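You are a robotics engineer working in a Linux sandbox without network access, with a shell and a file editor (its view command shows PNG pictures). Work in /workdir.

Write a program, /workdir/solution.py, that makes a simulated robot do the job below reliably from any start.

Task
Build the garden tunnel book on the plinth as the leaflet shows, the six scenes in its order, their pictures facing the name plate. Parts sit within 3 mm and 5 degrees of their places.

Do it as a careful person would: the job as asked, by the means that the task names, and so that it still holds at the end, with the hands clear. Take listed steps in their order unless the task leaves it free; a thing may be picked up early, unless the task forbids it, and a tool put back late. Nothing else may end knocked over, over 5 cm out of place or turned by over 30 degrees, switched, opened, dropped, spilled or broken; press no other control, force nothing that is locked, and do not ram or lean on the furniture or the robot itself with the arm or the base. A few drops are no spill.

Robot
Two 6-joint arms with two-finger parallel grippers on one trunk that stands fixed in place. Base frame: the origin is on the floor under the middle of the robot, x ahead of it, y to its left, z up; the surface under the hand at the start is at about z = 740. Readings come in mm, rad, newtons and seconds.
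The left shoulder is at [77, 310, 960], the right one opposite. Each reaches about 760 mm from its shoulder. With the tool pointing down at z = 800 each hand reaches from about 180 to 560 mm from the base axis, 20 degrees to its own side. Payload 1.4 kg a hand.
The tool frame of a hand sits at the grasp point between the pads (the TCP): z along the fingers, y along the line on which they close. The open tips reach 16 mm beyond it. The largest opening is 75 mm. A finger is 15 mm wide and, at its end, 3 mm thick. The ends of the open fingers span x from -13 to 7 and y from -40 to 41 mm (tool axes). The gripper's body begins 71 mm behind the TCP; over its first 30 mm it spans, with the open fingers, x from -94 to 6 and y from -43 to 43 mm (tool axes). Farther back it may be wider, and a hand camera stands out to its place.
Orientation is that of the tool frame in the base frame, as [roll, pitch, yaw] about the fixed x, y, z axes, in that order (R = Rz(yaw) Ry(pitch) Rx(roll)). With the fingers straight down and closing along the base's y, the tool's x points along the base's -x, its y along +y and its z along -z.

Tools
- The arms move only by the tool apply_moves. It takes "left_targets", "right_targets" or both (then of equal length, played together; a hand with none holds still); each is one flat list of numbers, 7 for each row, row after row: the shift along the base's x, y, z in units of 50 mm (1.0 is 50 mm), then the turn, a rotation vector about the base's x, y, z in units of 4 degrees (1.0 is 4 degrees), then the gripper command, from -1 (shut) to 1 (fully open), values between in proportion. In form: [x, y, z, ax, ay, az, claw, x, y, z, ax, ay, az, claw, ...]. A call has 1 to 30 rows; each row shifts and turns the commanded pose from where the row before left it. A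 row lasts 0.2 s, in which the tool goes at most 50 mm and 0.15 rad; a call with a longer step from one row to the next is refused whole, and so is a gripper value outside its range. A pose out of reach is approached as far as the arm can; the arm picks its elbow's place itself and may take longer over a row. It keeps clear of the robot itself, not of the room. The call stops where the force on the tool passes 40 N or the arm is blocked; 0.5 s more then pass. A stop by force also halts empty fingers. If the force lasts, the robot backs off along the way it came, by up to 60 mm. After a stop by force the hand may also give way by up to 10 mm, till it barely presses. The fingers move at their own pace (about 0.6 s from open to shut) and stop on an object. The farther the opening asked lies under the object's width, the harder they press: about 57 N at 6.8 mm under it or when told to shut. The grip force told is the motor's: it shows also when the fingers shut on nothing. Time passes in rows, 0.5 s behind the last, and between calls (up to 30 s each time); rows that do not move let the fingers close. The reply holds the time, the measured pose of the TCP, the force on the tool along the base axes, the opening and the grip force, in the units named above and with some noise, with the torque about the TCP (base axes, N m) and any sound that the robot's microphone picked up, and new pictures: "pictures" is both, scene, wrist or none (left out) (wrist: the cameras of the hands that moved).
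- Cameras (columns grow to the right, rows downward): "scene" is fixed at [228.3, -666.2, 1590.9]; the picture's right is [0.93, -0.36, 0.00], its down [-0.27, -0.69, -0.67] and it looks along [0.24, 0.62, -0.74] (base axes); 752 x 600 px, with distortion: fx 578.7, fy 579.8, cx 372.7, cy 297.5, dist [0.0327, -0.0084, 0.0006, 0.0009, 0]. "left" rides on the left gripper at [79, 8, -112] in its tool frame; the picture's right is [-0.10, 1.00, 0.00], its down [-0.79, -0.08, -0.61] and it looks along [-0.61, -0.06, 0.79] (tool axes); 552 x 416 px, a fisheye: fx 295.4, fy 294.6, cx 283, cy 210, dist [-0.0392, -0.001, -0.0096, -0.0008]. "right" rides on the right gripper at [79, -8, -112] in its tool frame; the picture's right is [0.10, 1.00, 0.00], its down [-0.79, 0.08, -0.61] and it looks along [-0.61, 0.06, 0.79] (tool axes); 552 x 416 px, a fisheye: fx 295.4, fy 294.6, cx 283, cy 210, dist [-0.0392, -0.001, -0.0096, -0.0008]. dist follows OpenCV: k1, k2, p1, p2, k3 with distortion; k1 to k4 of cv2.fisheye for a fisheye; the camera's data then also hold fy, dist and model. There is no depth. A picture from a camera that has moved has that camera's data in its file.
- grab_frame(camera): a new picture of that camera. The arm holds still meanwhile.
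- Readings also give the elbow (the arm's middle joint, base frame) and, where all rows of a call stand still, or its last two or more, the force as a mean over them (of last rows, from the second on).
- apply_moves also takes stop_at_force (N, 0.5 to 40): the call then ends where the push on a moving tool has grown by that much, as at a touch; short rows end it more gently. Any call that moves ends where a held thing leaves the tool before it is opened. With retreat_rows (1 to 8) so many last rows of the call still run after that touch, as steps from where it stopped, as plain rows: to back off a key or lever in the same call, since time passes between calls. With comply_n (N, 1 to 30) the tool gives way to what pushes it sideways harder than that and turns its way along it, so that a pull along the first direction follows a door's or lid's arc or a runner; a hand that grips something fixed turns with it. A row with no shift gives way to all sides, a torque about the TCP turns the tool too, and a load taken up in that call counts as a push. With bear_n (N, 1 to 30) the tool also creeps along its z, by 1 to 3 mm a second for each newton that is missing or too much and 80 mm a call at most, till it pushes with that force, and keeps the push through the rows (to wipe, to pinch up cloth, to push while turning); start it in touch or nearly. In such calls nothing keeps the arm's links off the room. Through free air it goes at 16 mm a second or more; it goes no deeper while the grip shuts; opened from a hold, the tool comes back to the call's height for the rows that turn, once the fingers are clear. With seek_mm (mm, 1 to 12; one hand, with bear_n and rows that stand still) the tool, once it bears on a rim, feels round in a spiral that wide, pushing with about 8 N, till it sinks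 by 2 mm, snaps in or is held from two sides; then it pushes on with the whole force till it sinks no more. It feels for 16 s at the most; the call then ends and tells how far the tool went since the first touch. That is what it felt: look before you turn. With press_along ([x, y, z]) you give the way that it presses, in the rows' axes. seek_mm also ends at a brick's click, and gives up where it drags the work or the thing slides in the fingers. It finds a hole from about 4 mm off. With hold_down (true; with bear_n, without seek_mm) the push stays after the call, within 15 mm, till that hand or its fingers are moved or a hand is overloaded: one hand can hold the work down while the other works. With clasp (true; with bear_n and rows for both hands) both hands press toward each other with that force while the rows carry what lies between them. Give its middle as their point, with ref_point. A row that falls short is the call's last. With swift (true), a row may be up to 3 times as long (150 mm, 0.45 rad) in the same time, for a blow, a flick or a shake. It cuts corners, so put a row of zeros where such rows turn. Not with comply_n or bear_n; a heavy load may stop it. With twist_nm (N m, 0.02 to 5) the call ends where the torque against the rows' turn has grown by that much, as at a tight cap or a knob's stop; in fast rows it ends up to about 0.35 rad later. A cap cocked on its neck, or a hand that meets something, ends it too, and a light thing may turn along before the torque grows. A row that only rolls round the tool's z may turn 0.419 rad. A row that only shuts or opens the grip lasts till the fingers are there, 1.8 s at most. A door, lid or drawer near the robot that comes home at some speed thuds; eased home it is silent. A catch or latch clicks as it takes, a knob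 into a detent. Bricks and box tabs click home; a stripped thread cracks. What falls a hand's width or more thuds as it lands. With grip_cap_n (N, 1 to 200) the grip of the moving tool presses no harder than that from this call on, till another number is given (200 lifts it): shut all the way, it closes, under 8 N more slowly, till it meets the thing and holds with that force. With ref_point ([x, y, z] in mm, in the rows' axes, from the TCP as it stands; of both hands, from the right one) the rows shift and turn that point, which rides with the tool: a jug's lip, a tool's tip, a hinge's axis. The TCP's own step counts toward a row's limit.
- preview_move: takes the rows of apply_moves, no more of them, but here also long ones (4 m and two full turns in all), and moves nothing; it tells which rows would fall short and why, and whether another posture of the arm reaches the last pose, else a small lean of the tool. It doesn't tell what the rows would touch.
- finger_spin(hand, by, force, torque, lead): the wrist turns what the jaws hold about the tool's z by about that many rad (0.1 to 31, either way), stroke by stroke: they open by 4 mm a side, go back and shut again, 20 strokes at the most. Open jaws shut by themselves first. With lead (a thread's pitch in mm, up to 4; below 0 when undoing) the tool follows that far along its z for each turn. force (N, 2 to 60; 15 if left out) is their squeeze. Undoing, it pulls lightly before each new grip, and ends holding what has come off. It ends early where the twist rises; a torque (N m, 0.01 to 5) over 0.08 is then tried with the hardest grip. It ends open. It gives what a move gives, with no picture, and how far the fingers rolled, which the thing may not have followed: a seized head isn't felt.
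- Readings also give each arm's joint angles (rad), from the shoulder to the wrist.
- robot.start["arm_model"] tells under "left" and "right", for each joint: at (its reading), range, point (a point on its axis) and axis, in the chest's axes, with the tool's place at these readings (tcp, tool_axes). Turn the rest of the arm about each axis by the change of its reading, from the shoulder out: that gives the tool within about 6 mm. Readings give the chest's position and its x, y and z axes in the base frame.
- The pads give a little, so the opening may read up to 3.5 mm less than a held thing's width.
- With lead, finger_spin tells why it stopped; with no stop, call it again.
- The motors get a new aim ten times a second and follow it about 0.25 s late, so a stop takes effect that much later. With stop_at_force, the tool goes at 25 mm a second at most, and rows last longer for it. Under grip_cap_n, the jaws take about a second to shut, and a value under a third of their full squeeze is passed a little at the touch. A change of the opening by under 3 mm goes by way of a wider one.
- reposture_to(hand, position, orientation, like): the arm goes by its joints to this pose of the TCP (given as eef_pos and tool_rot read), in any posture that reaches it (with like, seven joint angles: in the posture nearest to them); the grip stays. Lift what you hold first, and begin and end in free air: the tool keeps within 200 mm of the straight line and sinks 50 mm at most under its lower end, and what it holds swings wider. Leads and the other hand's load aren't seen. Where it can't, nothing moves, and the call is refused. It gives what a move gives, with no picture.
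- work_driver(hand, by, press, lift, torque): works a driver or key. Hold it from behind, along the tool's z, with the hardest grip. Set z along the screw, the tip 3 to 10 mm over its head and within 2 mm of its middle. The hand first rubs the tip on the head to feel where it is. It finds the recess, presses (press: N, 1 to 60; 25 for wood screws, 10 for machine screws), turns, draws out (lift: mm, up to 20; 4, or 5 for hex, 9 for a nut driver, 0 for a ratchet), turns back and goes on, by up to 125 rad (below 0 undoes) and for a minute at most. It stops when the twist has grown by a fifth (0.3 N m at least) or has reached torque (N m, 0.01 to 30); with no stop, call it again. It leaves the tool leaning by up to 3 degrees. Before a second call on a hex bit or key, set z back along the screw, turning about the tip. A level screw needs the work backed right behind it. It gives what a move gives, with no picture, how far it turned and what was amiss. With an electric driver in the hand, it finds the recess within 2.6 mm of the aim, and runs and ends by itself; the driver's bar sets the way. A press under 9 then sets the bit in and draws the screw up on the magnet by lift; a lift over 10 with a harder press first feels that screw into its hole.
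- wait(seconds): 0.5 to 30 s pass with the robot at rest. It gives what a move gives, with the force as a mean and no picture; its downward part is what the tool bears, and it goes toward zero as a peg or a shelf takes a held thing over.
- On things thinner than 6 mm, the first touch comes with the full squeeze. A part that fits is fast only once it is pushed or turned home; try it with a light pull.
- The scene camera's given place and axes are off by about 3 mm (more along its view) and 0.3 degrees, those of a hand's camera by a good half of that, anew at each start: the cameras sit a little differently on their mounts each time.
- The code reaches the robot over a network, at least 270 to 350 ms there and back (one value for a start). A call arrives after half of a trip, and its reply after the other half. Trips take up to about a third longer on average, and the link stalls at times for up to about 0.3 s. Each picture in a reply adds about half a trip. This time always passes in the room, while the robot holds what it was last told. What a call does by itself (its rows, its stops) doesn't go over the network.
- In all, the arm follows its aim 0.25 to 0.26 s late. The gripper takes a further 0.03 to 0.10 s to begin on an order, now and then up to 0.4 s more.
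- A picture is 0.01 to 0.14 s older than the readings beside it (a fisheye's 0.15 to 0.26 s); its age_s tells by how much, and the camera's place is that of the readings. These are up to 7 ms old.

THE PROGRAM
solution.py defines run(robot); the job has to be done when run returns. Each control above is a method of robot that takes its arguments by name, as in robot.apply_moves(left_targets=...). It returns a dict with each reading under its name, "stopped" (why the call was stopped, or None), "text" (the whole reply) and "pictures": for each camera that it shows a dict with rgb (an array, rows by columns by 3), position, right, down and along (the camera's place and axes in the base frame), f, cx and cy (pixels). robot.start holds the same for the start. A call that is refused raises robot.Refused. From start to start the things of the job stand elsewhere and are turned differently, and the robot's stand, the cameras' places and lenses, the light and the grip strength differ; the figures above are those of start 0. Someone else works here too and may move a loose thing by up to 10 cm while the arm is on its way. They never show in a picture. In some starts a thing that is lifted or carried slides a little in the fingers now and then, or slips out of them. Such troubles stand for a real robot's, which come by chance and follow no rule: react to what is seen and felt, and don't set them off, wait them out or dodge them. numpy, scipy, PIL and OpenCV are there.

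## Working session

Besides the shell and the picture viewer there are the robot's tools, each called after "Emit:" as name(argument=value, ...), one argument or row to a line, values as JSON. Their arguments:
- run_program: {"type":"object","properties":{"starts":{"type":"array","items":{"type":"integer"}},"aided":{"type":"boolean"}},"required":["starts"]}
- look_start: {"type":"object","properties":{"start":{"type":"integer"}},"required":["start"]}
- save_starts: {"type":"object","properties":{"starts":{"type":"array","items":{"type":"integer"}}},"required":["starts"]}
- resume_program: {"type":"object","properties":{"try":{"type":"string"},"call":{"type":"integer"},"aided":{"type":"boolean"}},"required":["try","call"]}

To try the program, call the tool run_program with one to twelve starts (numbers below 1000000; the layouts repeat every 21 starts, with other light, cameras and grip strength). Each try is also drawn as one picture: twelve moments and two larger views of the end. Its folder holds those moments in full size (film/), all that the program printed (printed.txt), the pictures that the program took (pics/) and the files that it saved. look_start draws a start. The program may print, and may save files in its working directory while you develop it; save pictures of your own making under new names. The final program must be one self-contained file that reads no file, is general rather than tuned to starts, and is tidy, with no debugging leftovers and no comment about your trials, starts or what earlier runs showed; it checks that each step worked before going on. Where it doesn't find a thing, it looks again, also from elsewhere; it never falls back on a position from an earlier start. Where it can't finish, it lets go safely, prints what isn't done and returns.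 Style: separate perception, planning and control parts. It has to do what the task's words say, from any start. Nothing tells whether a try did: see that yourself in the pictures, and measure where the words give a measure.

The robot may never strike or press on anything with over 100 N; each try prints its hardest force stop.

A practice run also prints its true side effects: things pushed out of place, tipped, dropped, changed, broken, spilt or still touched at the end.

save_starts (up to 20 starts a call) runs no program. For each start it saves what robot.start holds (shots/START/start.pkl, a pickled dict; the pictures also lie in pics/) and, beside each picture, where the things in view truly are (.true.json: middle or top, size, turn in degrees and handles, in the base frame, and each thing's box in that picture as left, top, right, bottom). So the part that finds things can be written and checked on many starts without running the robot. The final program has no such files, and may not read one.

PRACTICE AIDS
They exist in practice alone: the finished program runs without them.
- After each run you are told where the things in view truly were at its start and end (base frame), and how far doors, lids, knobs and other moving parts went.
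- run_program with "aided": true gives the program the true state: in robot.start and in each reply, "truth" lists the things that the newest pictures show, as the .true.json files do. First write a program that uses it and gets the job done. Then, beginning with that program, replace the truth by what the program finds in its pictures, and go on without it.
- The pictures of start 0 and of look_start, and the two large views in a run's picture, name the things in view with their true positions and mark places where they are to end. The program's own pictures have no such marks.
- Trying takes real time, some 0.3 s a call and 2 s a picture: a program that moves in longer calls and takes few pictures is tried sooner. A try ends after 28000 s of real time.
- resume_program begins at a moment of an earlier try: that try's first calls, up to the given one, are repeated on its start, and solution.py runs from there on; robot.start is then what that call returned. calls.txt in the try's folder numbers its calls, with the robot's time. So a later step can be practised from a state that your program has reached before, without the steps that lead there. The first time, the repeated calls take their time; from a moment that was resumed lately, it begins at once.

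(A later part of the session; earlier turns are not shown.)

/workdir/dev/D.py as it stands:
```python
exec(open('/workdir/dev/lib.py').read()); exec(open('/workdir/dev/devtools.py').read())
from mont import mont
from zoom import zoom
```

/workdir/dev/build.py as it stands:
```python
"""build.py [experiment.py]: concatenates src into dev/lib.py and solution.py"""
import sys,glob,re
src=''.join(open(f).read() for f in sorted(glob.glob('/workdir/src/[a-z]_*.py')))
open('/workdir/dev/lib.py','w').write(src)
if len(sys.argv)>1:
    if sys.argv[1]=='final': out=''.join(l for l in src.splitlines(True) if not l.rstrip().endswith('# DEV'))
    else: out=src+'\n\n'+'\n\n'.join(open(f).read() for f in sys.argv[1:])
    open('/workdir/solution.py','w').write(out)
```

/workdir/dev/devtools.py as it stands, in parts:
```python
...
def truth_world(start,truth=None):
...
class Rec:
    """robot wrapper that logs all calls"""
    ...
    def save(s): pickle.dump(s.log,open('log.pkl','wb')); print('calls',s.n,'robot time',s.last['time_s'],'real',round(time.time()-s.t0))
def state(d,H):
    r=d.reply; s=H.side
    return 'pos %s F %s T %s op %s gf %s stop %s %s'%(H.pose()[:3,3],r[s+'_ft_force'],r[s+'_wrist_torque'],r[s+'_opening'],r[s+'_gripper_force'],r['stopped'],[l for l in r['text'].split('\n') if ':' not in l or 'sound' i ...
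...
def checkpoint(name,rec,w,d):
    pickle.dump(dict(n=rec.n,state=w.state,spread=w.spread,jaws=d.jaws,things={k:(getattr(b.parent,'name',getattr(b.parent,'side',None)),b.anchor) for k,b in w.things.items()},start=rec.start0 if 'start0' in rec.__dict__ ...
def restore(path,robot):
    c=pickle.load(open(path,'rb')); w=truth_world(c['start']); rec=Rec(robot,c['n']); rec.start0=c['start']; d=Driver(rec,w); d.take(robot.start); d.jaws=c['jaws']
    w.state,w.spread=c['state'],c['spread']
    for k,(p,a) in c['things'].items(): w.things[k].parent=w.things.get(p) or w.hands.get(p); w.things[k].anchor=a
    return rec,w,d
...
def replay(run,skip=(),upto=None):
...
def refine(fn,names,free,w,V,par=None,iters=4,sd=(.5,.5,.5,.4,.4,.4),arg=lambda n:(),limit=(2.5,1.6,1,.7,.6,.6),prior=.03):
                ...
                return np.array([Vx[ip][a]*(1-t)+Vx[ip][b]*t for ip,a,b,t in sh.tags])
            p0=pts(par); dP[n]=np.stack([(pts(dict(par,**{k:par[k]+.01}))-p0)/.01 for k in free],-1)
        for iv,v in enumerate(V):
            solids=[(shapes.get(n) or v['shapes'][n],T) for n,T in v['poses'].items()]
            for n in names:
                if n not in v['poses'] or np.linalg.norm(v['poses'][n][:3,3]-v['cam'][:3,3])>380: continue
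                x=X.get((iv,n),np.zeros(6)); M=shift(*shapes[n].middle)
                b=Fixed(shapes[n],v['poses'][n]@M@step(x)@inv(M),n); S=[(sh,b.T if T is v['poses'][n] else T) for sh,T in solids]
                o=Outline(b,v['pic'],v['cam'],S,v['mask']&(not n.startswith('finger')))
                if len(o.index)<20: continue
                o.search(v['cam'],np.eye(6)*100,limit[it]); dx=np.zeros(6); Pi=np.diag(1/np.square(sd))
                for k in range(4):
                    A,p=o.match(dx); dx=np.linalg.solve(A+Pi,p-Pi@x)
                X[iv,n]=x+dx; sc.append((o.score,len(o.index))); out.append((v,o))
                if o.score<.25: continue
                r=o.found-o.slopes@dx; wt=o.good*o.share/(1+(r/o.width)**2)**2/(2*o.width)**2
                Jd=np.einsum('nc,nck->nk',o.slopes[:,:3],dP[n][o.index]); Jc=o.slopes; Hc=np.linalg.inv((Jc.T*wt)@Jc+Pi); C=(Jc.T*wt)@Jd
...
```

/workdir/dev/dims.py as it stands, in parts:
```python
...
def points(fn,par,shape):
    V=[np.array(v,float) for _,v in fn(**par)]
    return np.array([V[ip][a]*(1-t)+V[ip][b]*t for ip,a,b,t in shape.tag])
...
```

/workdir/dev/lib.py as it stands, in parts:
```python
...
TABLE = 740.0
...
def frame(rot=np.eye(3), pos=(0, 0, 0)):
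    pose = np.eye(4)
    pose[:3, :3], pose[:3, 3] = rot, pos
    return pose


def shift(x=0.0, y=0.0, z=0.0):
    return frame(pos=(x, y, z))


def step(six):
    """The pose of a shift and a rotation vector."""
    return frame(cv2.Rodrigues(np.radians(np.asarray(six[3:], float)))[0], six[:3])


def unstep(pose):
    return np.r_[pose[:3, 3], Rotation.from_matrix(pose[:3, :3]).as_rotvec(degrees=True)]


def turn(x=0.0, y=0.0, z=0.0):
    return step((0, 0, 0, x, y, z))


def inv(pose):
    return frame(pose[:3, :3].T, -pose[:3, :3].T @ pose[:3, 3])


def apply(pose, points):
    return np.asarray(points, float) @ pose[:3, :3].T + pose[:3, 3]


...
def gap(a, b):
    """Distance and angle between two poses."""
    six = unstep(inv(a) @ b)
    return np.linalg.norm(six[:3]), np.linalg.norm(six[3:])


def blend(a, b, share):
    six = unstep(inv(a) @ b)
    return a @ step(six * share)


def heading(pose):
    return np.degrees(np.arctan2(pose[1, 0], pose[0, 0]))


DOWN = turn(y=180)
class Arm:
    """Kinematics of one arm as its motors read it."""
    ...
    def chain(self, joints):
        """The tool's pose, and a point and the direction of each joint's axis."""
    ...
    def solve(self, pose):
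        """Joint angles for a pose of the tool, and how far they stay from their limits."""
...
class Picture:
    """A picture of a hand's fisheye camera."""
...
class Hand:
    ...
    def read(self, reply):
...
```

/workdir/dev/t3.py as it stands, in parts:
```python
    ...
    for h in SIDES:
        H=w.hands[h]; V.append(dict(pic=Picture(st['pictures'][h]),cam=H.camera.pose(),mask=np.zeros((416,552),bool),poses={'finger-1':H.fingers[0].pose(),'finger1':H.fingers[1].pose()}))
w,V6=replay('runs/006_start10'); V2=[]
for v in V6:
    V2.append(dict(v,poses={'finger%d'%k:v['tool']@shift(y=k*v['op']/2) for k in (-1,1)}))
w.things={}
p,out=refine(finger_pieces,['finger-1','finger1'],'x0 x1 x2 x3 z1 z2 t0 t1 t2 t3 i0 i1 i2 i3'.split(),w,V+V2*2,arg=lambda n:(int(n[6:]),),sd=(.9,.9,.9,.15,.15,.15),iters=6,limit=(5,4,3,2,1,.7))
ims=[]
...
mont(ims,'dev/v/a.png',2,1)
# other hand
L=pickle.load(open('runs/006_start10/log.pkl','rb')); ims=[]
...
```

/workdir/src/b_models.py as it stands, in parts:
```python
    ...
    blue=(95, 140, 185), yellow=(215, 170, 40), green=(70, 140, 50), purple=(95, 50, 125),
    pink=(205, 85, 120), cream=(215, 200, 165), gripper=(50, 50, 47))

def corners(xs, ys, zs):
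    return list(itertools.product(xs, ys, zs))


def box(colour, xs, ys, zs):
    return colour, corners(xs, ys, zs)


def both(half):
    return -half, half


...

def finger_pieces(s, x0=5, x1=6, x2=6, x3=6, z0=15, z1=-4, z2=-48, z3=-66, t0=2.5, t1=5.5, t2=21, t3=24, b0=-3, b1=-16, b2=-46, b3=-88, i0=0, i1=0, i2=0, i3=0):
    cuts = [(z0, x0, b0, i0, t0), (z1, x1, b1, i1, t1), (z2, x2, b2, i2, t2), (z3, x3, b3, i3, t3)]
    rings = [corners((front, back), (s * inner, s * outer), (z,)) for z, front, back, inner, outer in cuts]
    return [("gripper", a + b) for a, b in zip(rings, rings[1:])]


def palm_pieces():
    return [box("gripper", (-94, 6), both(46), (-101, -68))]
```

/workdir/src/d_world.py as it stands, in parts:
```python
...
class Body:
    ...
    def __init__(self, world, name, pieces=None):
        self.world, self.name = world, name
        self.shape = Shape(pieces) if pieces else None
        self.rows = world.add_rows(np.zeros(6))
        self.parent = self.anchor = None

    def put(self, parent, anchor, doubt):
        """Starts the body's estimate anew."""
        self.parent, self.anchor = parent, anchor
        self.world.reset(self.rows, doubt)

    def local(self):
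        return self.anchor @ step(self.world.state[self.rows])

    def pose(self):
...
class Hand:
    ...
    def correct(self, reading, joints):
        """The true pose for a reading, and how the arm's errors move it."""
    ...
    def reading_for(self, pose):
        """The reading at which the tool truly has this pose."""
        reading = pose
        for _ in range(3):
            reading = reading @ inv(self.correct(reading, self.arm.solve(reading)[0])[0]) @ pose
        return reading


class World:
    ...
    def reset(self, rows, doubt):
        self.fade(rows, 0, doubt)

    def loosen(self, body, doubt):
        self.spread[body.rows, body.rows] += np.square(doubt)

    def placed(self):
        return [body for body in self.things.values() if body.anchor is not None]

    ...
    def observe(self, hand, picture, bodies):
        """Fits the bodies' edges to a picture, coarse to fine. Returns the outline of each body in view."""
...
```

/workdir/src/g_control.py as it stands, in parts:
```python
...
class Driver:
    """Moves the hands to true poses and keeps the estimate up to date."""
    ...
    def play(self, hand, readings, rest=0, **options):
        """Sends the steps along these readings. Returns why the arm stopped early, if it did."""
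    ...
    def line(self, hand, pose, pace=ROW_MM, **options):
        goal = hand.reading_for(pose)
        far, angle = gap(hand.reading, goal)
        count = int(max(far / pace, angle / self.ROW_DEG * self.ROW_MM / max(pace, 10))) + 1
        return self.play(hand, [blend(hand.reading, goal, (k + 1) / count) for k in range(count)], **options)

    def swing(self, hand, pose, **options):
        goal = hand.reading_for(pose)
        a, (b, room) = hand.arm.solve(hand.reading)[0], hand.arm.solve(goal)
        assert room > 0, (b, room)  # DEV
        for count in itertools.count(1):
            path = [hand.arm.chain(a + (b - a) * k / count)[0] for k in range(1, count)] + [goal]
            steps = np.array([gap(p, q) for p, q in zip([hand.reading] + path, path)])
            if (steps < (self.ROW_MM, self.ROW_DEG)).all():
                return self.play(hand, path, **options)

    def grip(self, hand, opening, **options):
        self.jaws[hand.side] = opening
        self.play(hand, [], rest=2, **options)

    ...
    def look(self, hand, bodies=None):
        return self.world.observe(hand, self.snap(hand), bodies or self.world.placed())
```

View /workdir/dev/v/a.png

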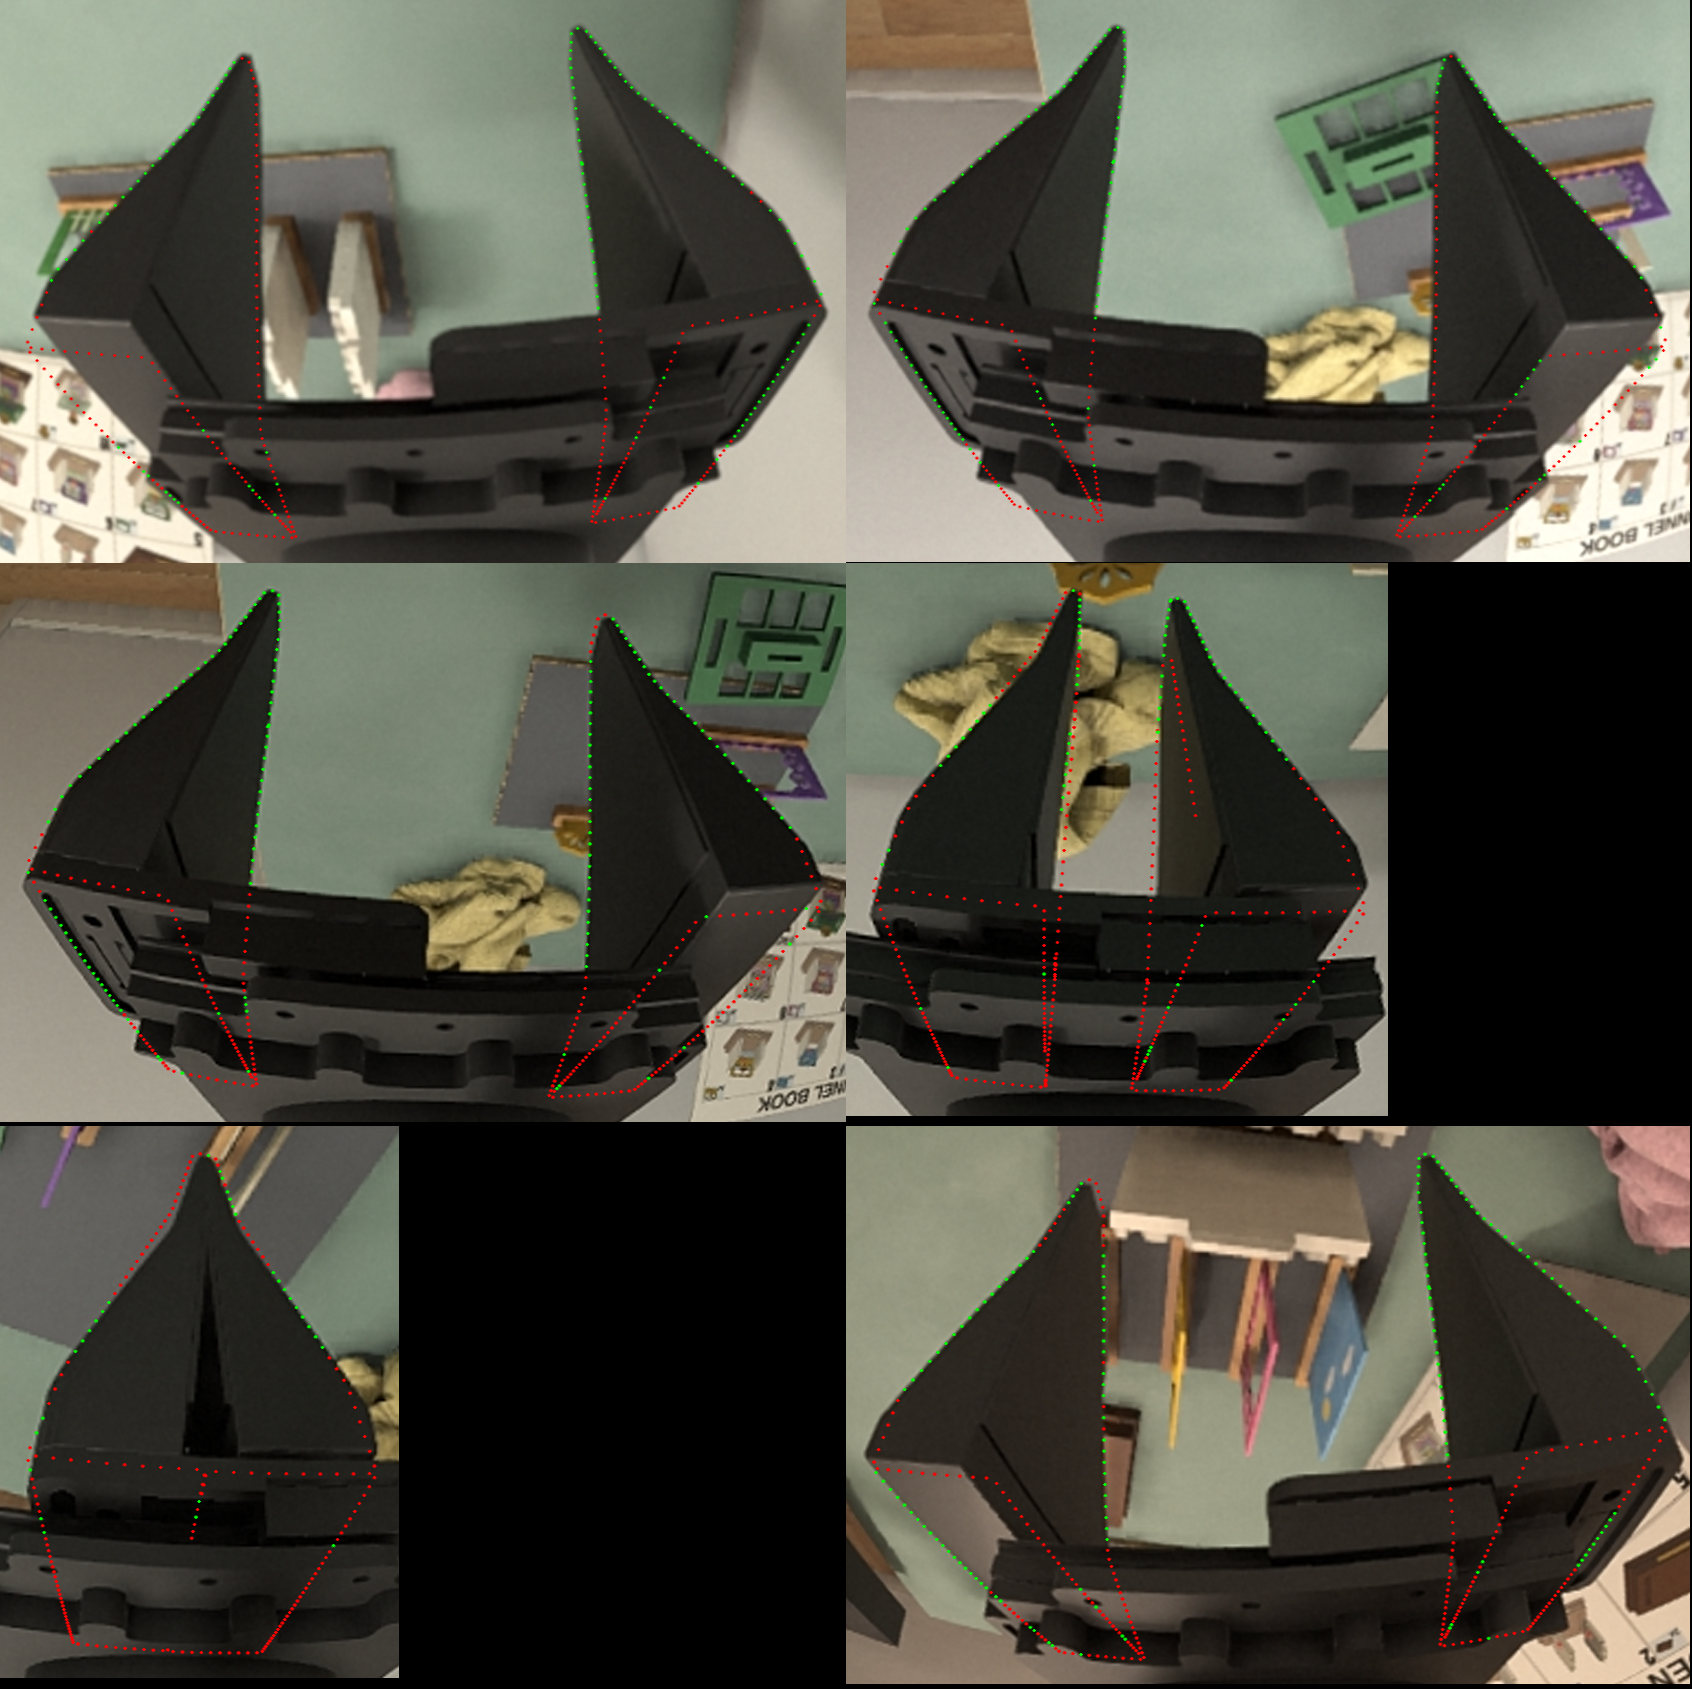

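View /workdir/dev/v/b.png

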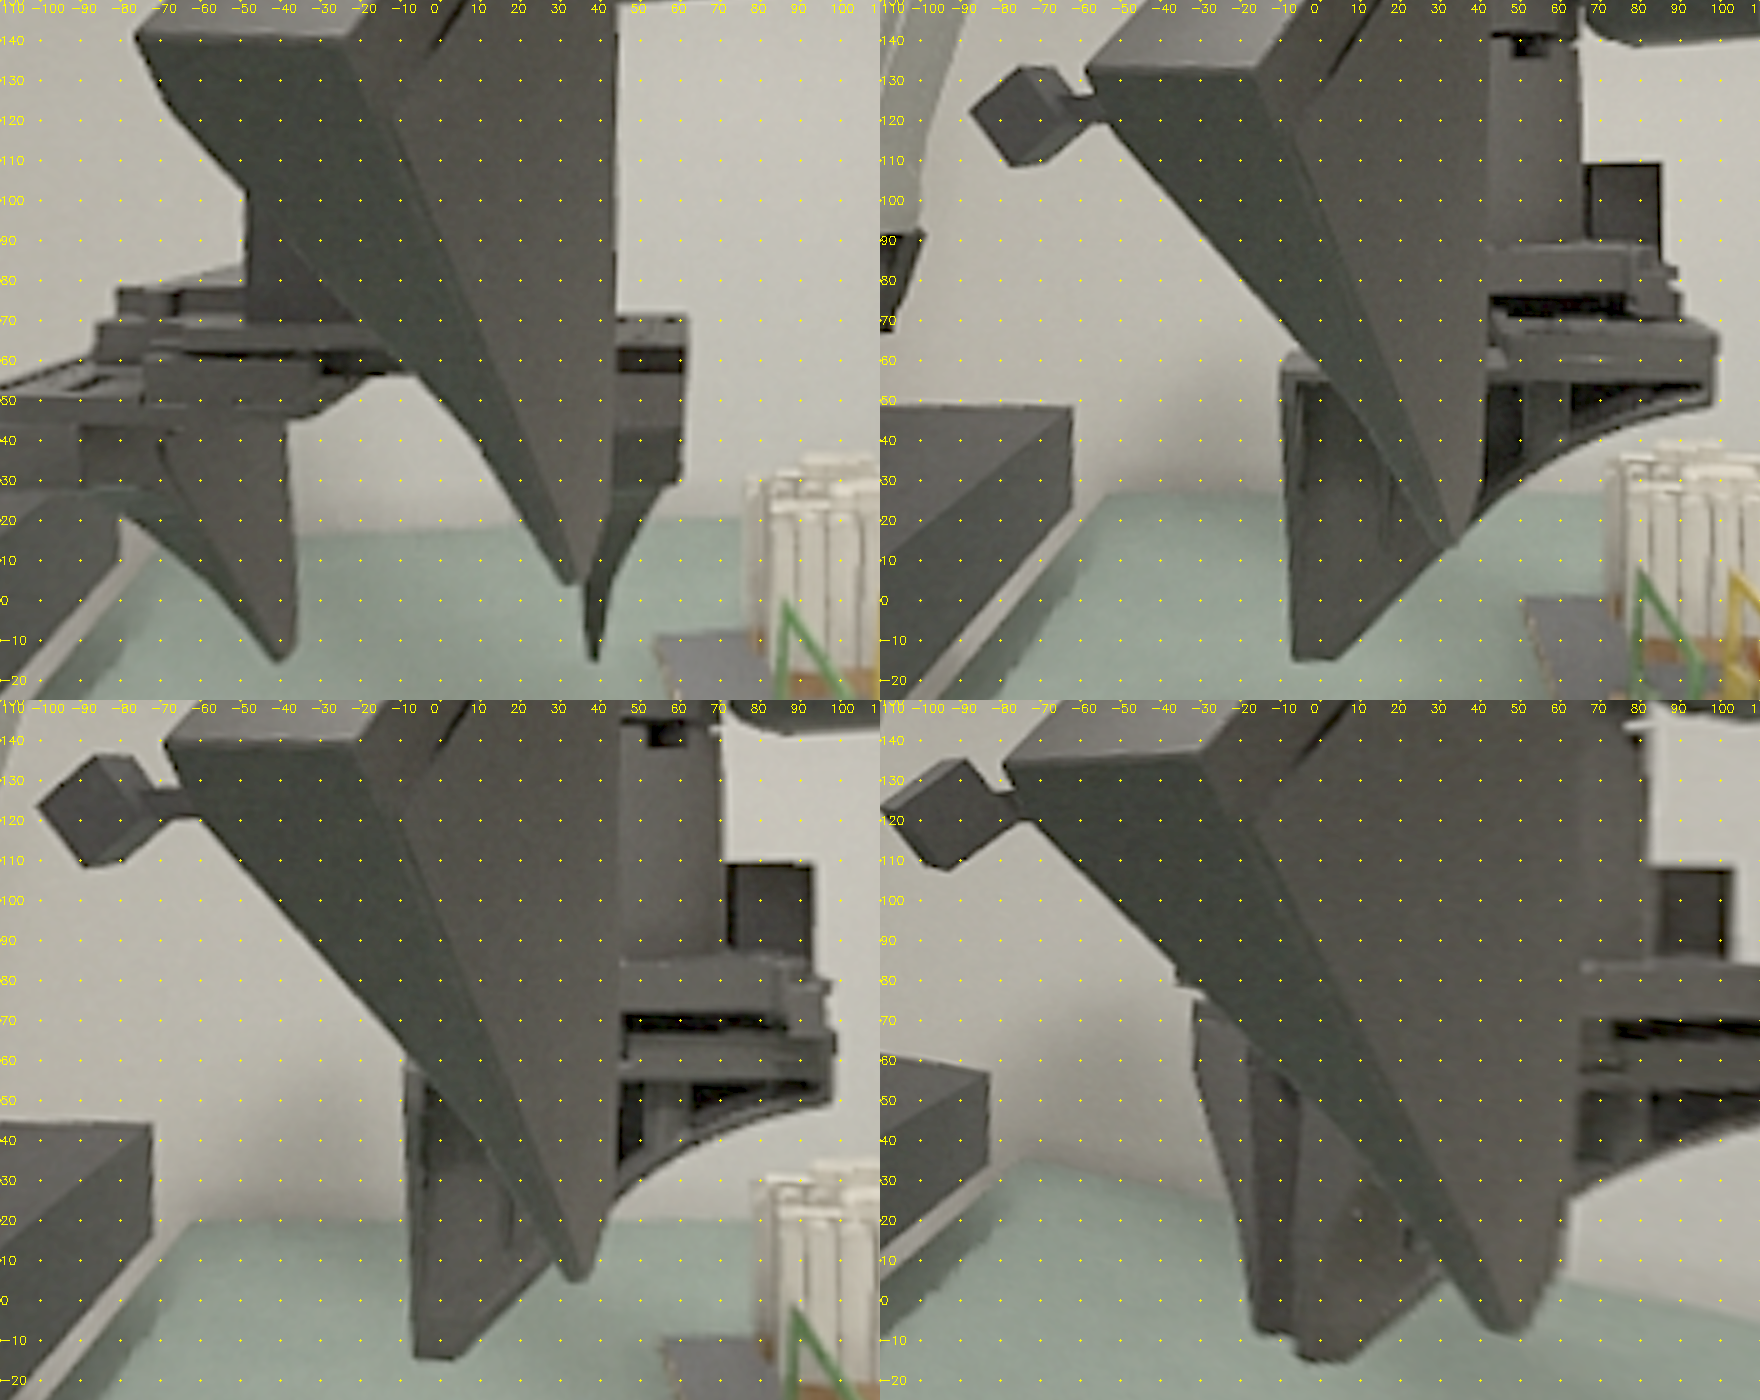

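```bash
cd /workdir; python - <<'E'
s=open('src/b_models.py').read()
a=s.index('def finger_pieces'); b=s.index('def palm_pieces')
s=s[:a]+'''def finger_pieces(s, x0=6, x1=6.5, x2=7.5, x3=8.5, z0=15, z1=-6, z2=-47, z3=-57, t0=2.6, t1=7, t2=22, t3=24.5, b0=-4, b1=-24.5, b2=-66, b3=-96, i0=0, i1=0.3, i2=2.5, i3=3, j0=0, j1=0, j2=0, j3=0):
    cuts = [(z0, x0, b0, i0, j0, t0), (z1, x1, b1, i1, j1, t1), (z2, x2, b2, i2, j2, t2), (z3, x3, b3, i3, j3, t3)]
    rings = [[(front, s * i, z), (back, s * j, z), (front, s * t, z), (back, s * t, z)] for z, front, back, i, j, t in cuts]
    return [("gripper", a + b) for a, b in zip(rings, rings[1:])]


'''+s[b:]
s=s.replace('box("gripper", (-94, 6), both(46), (-101, -68))','box("gripper", (-96, 7), both(46), (-101, -57))')
open('src/b_models.py','w').write(s)
s=open('dev/t3.py').read()
s=s[:s.index('# other hand')].replace("'x0 x1 x2 x3 z1 z2 t0 t1 t2 t3 i0 i1 i2 i3'","'x0 x1 x2 z1 z2 t0 t1 t2 t3 i0 i1 i2 j0 j1 j2 b0 b1'").replace("mask=np.zeros((416,552),bool)","mask=M").replace("V=[]\n","V=[]; M=np.zeros((416,552),bool); M[285:]=1\n",1).replace("dict(v,poses","dict(v,mask=M,poses")
open('dev/t3.py','w').write(s)
s=open('dev/devtools.py').read().replace("v['mask']&(not n.startswith('finger'))","v['mask']"); open('dev/devtools.py','w').write(s)
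E
python dev/build.py; python dev/t3.py
```

```text
finger_pieces score 0.773 x0=5.75(0.08), x1=6.66(0.18), x2=7.03(0.20), z1=-12.82(0.29), z2=-51.09(0.82), t0=2.83(0.08), t1=7.03(0.12), t2=22.49(0.35), t3=23.12(0.12), i0=0.08(0.07), i1=0.46(0.10), i2=2.83(0.13), j0=0.11(0.07), j1=0.45(0.09), j2=4.11(0.20), b0=-6.51(0.30), b1=-28.42(0.37)
```

View /workdir/dev/v/a.png

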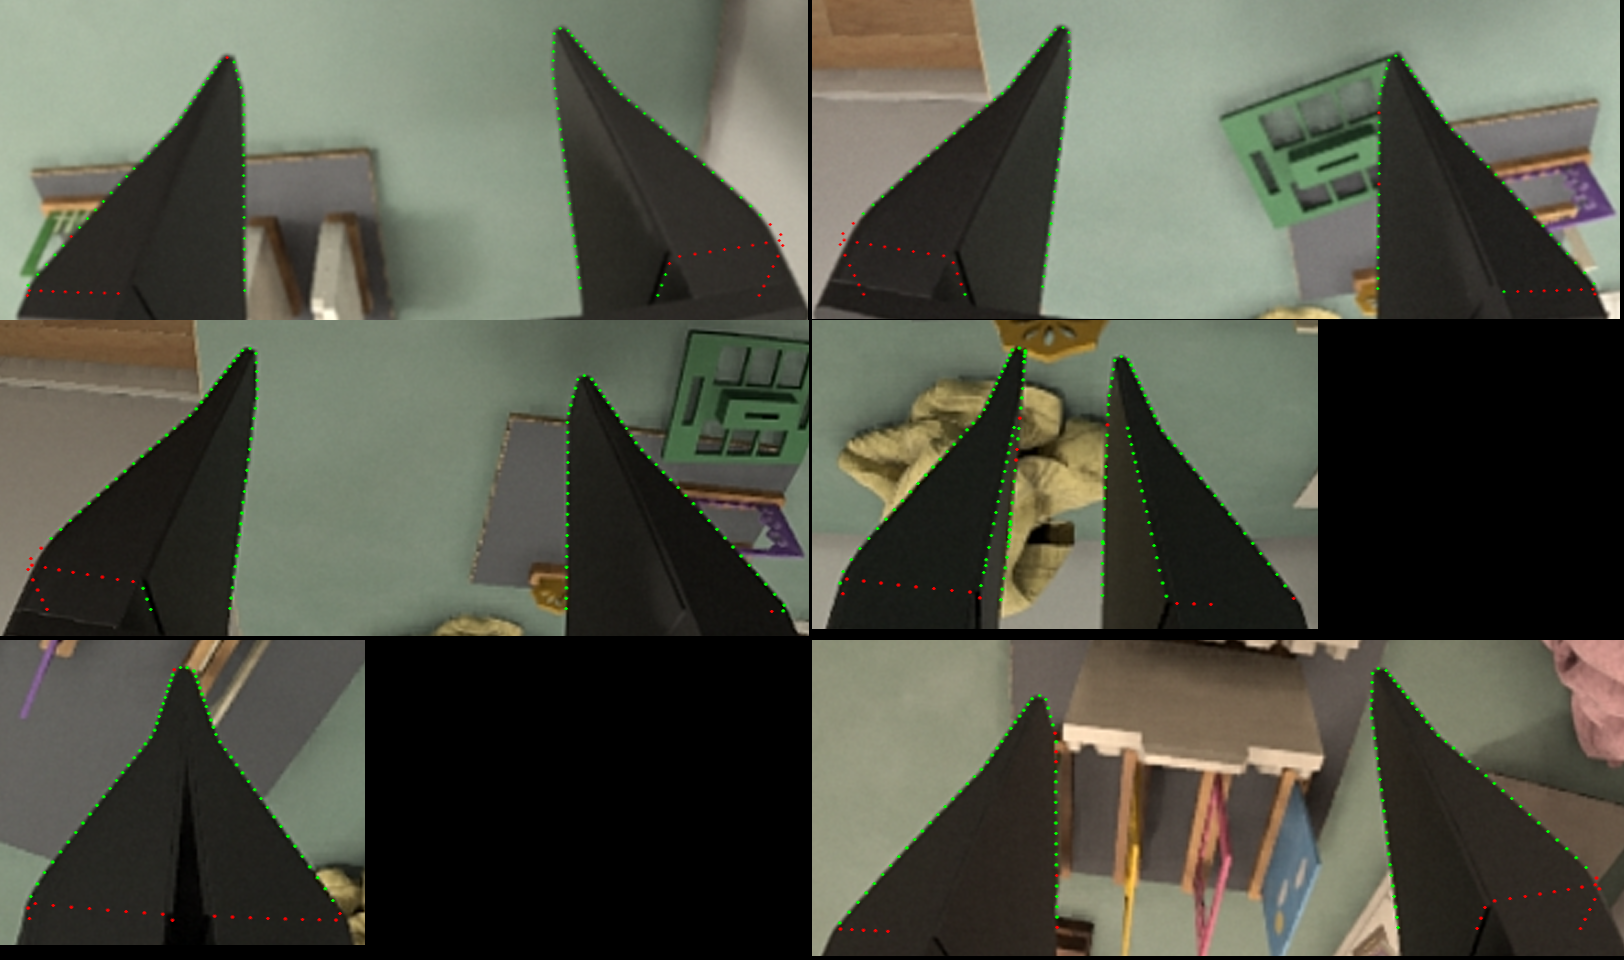

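```bash
cd /workdir; python - <<'E'
s=open('src/b_models.py').read()
a=s.index('def finger_pieces')
s=s[:a]+'''def finger_pieces(sign):
    """One finger from its tip upward; its pad lies in the plane y = 0."""
    cuts = [(15, 5.75, -6.5, 0.1, 0.1, 2.8), (-12.8, 6.7, -28.4, 0.45, 0.45, 7.0),
            (-51, 7.0, -66, 2.8, 4.1, 22.5), (-66, 7.0, -96, 3.7, 4.1, 24.5)]
    rings = [[(front, sign * a, z), (back, sign * b, z), *corners((front, back), (sign * thick,), (z,))]
             for z, front, back, a, b, thick in cuts]
    return [("gripper", low + high) for low, high in zip(rings, rings[1:])]


def palm_pieces():
    return [box("gripper", (-96, 7), both(46), (-101, -57))]
'''
s=s.replace("gripper=(50, 50, 47)","gripper=(10, 10, 10)")
open('src/b_models.py','w').write(s)
s=open('src/d_world.py').read()
s=s.replace('''        self.parent = self.anchor = None

    def put(self, parent, anchor, doubt):
        """Starts the body's estimate anew."""
        self.parent, self.anchor = parent, anchor
        self.world.reset(self.rows, doubt)

    def local(self):
        return self.anchor @ step(self.world.state[self.rows])
''','''        self.parent = self.anchor = self.pivot = None

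    def put(self, parent, local, doubt, pivot=np.eye(4)):
        """Starts the body's estimate anew; the doubt is about the axes of its pivot."""
        self.parent, self.anchor, self.pivot = parent, local @ pivot, inv(pivot)
        self.world.reset(self.rows, doubt)

    def local(self):
        return self.anchor @ step(self.world.state[self.rows]) @ self.pivot
''')
open('src/d_world.py','w').write(s)
s=open('dev/devtools.py').read()
s=s.replace("b.anchor) for k,b in w.things.items()}","b.anchor,b.pivot) for k,b in w.things.items()}").replace("for k,(p,a) in c['things'].items():","for k,(p,a,pv) in c['things'].items(): w.things[k].pivot=pv;")
s=s.replace("pivot=pv; w.things[k].parent","pivot=pv; w.things[k].parent")
open('dev/devtools.py','w').write(s)
E
cat > src/f_planning.py <<'E'


# ---------------------------------------------------------------- planning

SCENES = ("blue", "yellow", "green", "purple", "pink", "cream")   # from the back to the name plate
TIP = 15.0
ROOM = 0.04


class Handle:
    """Where fingertips take a part: x lies along the pads, y across them and z points up."""

    def __init__(self, pose, width, below, play):
        self.pose, self.width, self.below, self.play = pose, width, below, play

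    def tool(self, flip=0, tilt=0, lean=0):
        return self.pose @ turn(z=flip) @ turn(x=lean) @ turn(y=-tilt) @ DOWN @ shift(z=-TIP)


def handle_of(name):
    if name in SCENES:
        return Handle(shift(z=61), 2.2, 13, 9)
    if name == "crest":
        return Handle(shift(z=31), 4, 16, 10)
    if name == "roof":
        return Handle(shift(z=9), 24, 13, 12)
    return Handle(shift(3.5, 0, 72) @ turn(z=90), 15, 28, 8)


def room_at(hand, pose):
    return hand.arm.solve(hand.reading_for(pose))[1]


def hand_points(hand, opening):
    """Points on the gripper and its camera, in the tool's frame."""
    fingers = [finger.shape.points[::3] + (0, sign * opening / 2, 0) for finger, sign in zip(hand.fingers, (-1, 1))]
    lens = hand.camera.anchor[:3, 3] + corners((-10, 22), both(15), (-25, 6))
    return np.concatenate(fingers + [hand.shape.points[::3], lens])


def clearance(world, points, spared=()):
    """How far points stay from the table and from all things but the spared ones."""
    least = points[:, 2].min() - TABLE
    for body in world.placed():
        if body not in spared:
            local = apply(inv(body.pose()), points)
            local = local[((local > body.shape.low - 40) & (local < body.shape.high + 40)).all(1)]
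            if len(local):
                least = min(least, body.shape.clearance(local).min())
    return least


def rise(hand, pose, load, height):
    """Readings that lift the tool until its load is above a height, leaning the hand as its reach demands."""
    start = hand.reading_for(pose)
    middle = apply(start, (load.min(0) + load.max(0)) / 2)
    out = apply(start, Arm.WRIST)[:2] - hand.arm.base[:2]
    axis = np.array([out[1], -out[0], 0]) / np.linalg.norm(out)
    error = pose @ inv(start)
    path, lean = [start], 0
    while apply(error @ path[-1], load)[:, 2].min() < height:
        while True:
            reading = shift(*middle) @ step(np.r_[0, 0, 12 * len(path), lean * axis]) @ shift(*-middle) @ start
            if hand.arm.solve(reading)[1] > ROOM or lean >= 50:
                break
            lean += 1
        path.append(reading)
    return path


def bridge(hand, start, goal, load):
    """Readings between two others, by way of the joints, on which the load keeps its height."""
    a, b = hand.arm.solve(start)[0], hand.arm.solve(goal)[0]
    count = int(np.abs(b - a).max() / 0.05) + 1
    floor = min(apply(reading, load)[:, 2].min() for reading in (start, goal))
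    path = [hand.arm.chain(a + (b - a) * k / count)[0] for k in range(1, count)]
    return [shift(z=max(0, floor - apply(reading, load)[:, 2].min())) @ reading for reading in path]


def route(world, hand, goal, part=None):
    """Readings that take the tool over all things to a pose."""
    load = np.array(corners(both(7), both(hand.opening / 2 + 3), (TIP,)))
    if part:
        load = apply(part.local(), corners(*zip(part.shape.low, part.shape.high)))
    tops = [apply(body.pose(), corners(*zip(body.shape.low, body.shape.high)))[:, 2].max()
            for body in world.placed() if body is not part]
    height = max(tops, default=TABLE + 110) + 14
    up, down = rise(hand, hand.pose(), load, height), rise(hand, goal, load, height)
    return up[1:] + bridge(hand, up[-1], down[-1], load) + down[::-1]


def view_pose(target, yaw, pitch, distance, aim=22):
    """A tool pose whose camera has the target just above the fingertips."""
    pose = turn(z=yaw) @ turn(y=-pitch) @ DOWN
    ray = np.array([-np.sin(np.radians(aim)), 0, np.cos(np.radians(aim))])
    return shift(*target) @ pose @ shift(*-(distance * ray + (79, 0, -112)))


class Seat:
    """Where a part belongs. Its mouth is the pose at which the part begins to enter."""

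    def __init__(self, carrier, local, depth, guides=()):
        self.carrier, self.local, self.depth, self.guides = carrier, local, depth, guides

    def mouth(self):
        pose = self.carrier.pose() @ self.local @ shift(z=self.depth)
        if self.guides:
            a, b = (apply(inv(pose) @ body.pose(), point) for body, point in self.guides)
            pose = pose @ shift(*(a + b)[:2] / 2) @ turn(z=np.degrees(np.arctan((a - b)[1] / (a - b)[0])))
        return pose

    def pose(self):
        return self.mouth() @ shift(z=-self.depth)


def seats_of(world, name):
    things = world.things
    plinth = things["plinth"]
    walls = [wall for wall in (things["wall1"], things["wall2"]) if wall.parent is plinth]
    if name in SCENES:
        y = 40 - 16 * SCENES.index(name)
        guides = [(wall, (4, y * np.sign(wall.local()[1, 1]), 88)) for wall in walls]
        return [Seat(plinth, shift(0, y, 26), 76, guides)]
    if name == "roof":
        guides = [(wall, (0, 0, 98)) for wall in walls]
        return [Seat(plinth, shift(z=102) @ turn(z=yaw), 10, guides) for yaw in (0, 180)]
    if name == "crest":
        roof = things["roof"]
        return [Seat(roof, turn(z=0 if roof.local()[0, 0] > 0 else 180) @ shift(z=9), 13)]
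    slots = [turn(z=yaw) @ shift(-53, 0, 12) for yaw in (0, 180)]
    return [Seat(plinth, slot, 14) for slot in slots if all(gap(slot, wall.local())[0] > 50 for wall in walls)]


class Grip:
    def __init__(self, hand, handle, flip, tilt, lean, seat, cost):
        self.hand, self.handle, self.seat, self.cost = hand, handle, seat, cost
        self.flip, self.tilt, self.lean = flip, tilt, lean
        self.taken, self.held = handle.tool(flip, tilt, lean), handle.tool(flip, tilt)


def plan_grip(world, part, seats):
    """The easiest way to take a part and bring it to one of its seats."""
    handle, pose, options = handle_of(part.name), part.pose(), []
    for hand, flip, tilt in itertools.product(world.hands.values(), (0, 180), range(-15, 36, 5)):
        for lean in sorted(range(-16, 17, 2), key=abs):
            tool = pose @ handle.tool(flip, tilt, lean)
            room = min(room_at(hand, tool), room_at(hand, shift(z=10) @ tool))
            if room > ROOM or room < -1.2:
                break
        if room < ROOM or clearance(world, apply(tool, hand_points(hand, handle.width + 2 * handle.play)), [part]) < 2:
            continue
        for seat in seats:
            low, high = (shift(z=z) @ seat.pose() @ handle.tool(flip, tilt) for z in (0, seat.depth + 12))
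            far = min(room_at(hand, low), room_at(hand, high))
            free = clearance(world, apply(low, hand_points(hand, handle.width + 7)), [part])
            if far > ROOM and free > 1.5:
                cost = abs(tilt - 8) / 10 + abs(lean) / 2 + 10 * max(0, 0.15 - room) + 10 * max(0, 0.25 - far)
                options.append(Grip(hand, handle, flip, tilt, lean, seat, cost))
    return min(options, key=lambda grip: grip.cost, default=None)


def plan_watch(world, hand, mouth):
    """Where the idle hand has a good view of a part's face at the mouth of its seat."""
    sign = 1 if hand.side == "right" else -1
    target = mouth[:3, 3] + (0, 0, 10)
    poses = [view_pose(target, sign * yaw, pitch, 340) for yaw in range(30, 131, 10) for pitch in (35, 25)]
    poses = [pose for pose in poses if room_at(hand, pose) > 0.1]

    def merit(pose):
        ray = target - apply(pose, (79, 0, -112))
        return min(abs(ray @ mouth[:3, 1]) / 340, 0.6) + 0.3 * abs(ray[1]) / 340

    return max(poses, key=merit, default=None)
E
python - <<'E'
s=open('/workdir/src/g_control.py').read()
a=s.index('    def swing'); b=s.index('    def grip')
s=s[:a]+'''    def follow(self, hand, readings, **options):
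        """Plays a path with as few rows as keep close to it."""
        fine = [hand.reading]
        for reading in readings:
            start = fine[-1]
            far, angle = gap(start, reading)
            count = int(max(far / self.ROW_MM, angle / self.ROW_DEG) * 4) + 1
            fine += [blend(start, reading, (k + 1) / count) for k in range(count)]
        rows = [hand.reading]
        for k in range(1, len(fine) - 1):
            far, angle = gap(rows[-1], fine[k + 1])
            bend = np.linalg.norm(rows[-1][:3, 3] - fine[k][:3, 3]) + gap(fine[k], fine[k + 1])[0] - far
            if far > self.ROW_MM or angle > self.ROW_DEG or bend > 0.7:
                rows.append(fine[k])
        return self.play(hand, rows[1:] + fine[-1:], **options)

    def travel(self, hand, pose, part=None):
        return self.follow(hand, route(self.world, hand, pose, part), rest=1)

'''+s[b:]
open('/workdir/src/g_control.py','w').write(s)
E
cat > /workdir/dev/e3.py <<'E'
def seen(o,*bs): return ' '.join('%s %d/%.2f'%(b.name[:6],len(o[b].index),o[b].score) if b in o else b.name+' -' for b in bs)
def pick(w,d,part,g):
    H=g.hand; h=g.handle; d.robot.tag='pick_'+part.name
    d.jaws[H.side]=h.width+2*h.play
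    over=lambda z:shift(z=z)@part.pose()@g.taken
    top=rise(H,over(0),np.array([[0,0,TIP]]),over(0)[2,3]-TIP+h.below+14)[-1]
    d.travel(H,H.correct(top,H.arm.solve(top)[0])[0])
    o=d.look(H,w.placed()+H.fingers); print(' above',seen(o,part,*H.fingers))
    path=rise(H,over(0),np.array([[0,0,TIP]]),over(0)[2,3]-TIP+h.below+3)[::-1]
    d.play(H,path[:1],rest=1); d.play(H,path[1:],rest=1); o=d.look(H,w.placed()+H.fingers); e=unstep(inv(over(0))@H.pose()); print(' at',e,seen(o,part,*H.fingers))
    if np.abs(e[:3]).max()>1: d.line(H,over(0),rest=1)
    d.grip(H,0,grip_cap_n=CAP(part,g)); print(' shut',state(d,H))
    six=unstep(inv(inv(g.taken)@h.pose)@inv(H.pose())@part.pose()@h.pose)*(1,0,1,0,1,0)
    up=part.pose()[:3,2]
    part.put(H,inv(g.held)@h.pose@step(six)@inv(h.pose),(1.5,.4,1.5,1.5,2,.8),h.pose)
    d.line(H,shift(*up*10)@H.pose(),pace=5); print(' pull',state(d,H))
    path=rise(H,H.pose(),np.array([[0,0,TIP]]),H.pose()[2,3]-TIP+10); d.play(H,path[1:],rest=1)
    if g.lean: d.grip(H,0,grip_cap_n=30)
    o=d.look(H); print(' lifted',state(d,H),seen(o,part),unstep(inv(inv(g.held)@h.pose)@part.local()@h.pose))
def CAP(part,g): return 8 if g.lean else 30
def place(w,d,part,g):
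    H=g.hand; O=[x for x in w.hands.values() if x is not H][0]; h=g.handle; seat=g.seat; d.robot.tag='place_'+part.name
    goal=lambda z:seat.mouth()@shift(z=z)@inv(part.local())
    T=plan_watch(w,O,seat.mouth()@h.pose@shift(z=-h.pose[2,3])); d.jaws[O.side]=75
    if gap(T,O.pose())[0]>25: d.travel(O,T)
    d.travel(H,goal(12),part); w.loosen(part,(2,.2,2,.5,3,.3))
    def both(tag):
        o=d.look(O); s=seen(o,part); o=d.look(H); e=unstep(inv(seat.mouth())@part.pose()); print(' ',tag,e,s,seen(o,part,seat.carrier),'F',d.reply[H.side+'_ft_force'],'inhand',unstep(inv(inv(g.held)@h.pose)@part.local()@h.pose)); return e
    both('over')
    for z in (6,2.5):
        d.line(H,goal(z),pace=4,rest=1); e=both('z%g'%z)
    d.line(H,goal(-min(12,seat.depth-2)),pace=3,rest=1); w.loosen(part,(.5,.1,1,.3,1,.2)); e=both('in')
    d.line(H,goal(-seat.depth+.5),pace=8,rest=1); w.loosen(part,(.5,.1,1,.3,1,.2)); e=both('down')
    assert e[2]<-seat.depth+4
    d.grip(H,h.width+7); part.put(seat.carrier,seat.local,(.7,.7,.5,.8,.8,.5))
    path=rise(H,H.pose(),np.array([[0,0,TIP]]),H.pose()[2,3]-TIP+h.below+25); d.follow(H,path[1:],rest=1)
    o=d.look(O); print(' seated',unstep(inv(seat.local)@part.local()),seen(o,part))
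def drag(w,d):
    P=w.things['plinth']; R=w.hands['right']; d.robot.tag='drag'
    G=lambda:P.pose()@shift(65.5,0,31)@turn(z=90)@DOWN
    d.jaws['right']=22; d.travel(R,shift(z=25)@G()); d.look(R); d.line(R,shift(z=15)@G(),rest=1); d.line(R,G(),pace=4,rest=1); d.grip(R,0,grip_cap_n=200)
    rel=inv(R.pose())@P.pose(); tgt=shift(310,0,740)@turn(z=heading(P.pose()))
    d.line(R,shift(-25)@tgt@inv(rel),pace=10); d.line(R,shift(20)@R.pose(),pace=10,rest=1)
    T=R.pose()@rel; P.put(None,shift(*T[:2,3],740)@turn(z=heading(T)),(6,6,.1,.05,.05,6)); print(state(d,R)); d.grip(R,22); print(state(d,R)); d.line(R,shift(z=60)@R.pose(),pace=15,rest=1); o=d.look(R); print(unstep(P.pose()),seen(o,P))
ORDER=['wall1','wall2',*SCENES,'roof','crest']
def run(robot):
    if RESUME: rec,w,d=restore(RESUME,robot)
    else: rec=Rec(robot); w=truth_world(robot.start); d=Driver(rec,w)
    L,R=w.hands['left'],w.hands['right']; Th=w.things
    try:
        if not RESUME:
            for H in (L,R): w.observe(H,Picture(robot.start['pictures'][H.side]),w.placed()+H.fingers)
            for H,b,sg in ((L,'lboard',-1),(R,'rboard',1)):
                home=H.pose()
                for T in (view_pose(Th[b].pose()[:3,3],0,20,340),view_pose(Th[b].pose()[:3,3],sg*60,5,340),view_pose((400,0,740),sg*70,10,340)): d.travel(H,T); d.look(H,w.placed()+H.fingers)
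                if H is L: d.travel(H,home)
            drag(w,d); checkpoint('dragged',rec,w,d)
        for n in ORDER[FIRST:LAST]:
            t=time.time(); g=plan_grip(w,Th[n],seats_of(w,n)); print(n,g.hand.side,g.flip,g.tilt,g.lean,round(g.cost,1),'%.1fs'%(time.time()-t))
            pick(w,d,Th[n],g); place(w,d,Th[n],g); checkpoint(n,rec,w,d)
    finally: rec.save()
E
cd /workdir; echo "RESUME=None; FIRST=0; LAST=3" > dev/cfg.py; python dev/build.py dev/devtools.py dev/e3.py dev/cfg.py
cat > dev/t4.py <<'E'
from D import *
w,V=replay('runs/006_start10',upto=26); Th=w.things
Th['plinth'].put(None,shift(310,0,740)@turn(z=-93),np.ones(6))
for n in ['wall1','wall2',*SCENES,'roof','crest']:
    t=time.time(); g=plan_grip(w,Th[n],seats_of(w,n)); 
    if not g: print(n,None); continue
    O=[x for x in w.hands.values() if x is not g.hand][0]; h=g.handle; T=plan_watch(w,O,g.seat.mouth()@h.pose@shift(z=-h.pose[2,3]))
    print(n,g.hand.side,g.flip,g.tilt,g.lean,round(g.cost,1),'%.1fs'%(time.time()-t),T[:3,3],heading(T)); Th[n].put(g.seat.carrier,g.seat.local,np.ones(6))
E
python dev/t4.py
```

```text
wall1 left 0 10 0 0.2 0.9s [ 312.59 -106.76  914.74] -90.00000000000001
wall2 NoneTraceback (most recent call last):
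  File "/workdir/dev/t4.py", line 5, in <module>
    t=time.time(); g=plan_grip(w,Th[n],seats_of(w,n));
                     ~~~~~~~~~^^^^^^^^^^^^^^^^^^^^^^^
  File "<string>", line 762, in plan_grip
  File "<string>", line 762, in <genexpr>
  File "<string>", line 722, in pose
  File "<string>", line 717, in mouth
ValueError: not enough values to unpack (expected 2, got 1)
```

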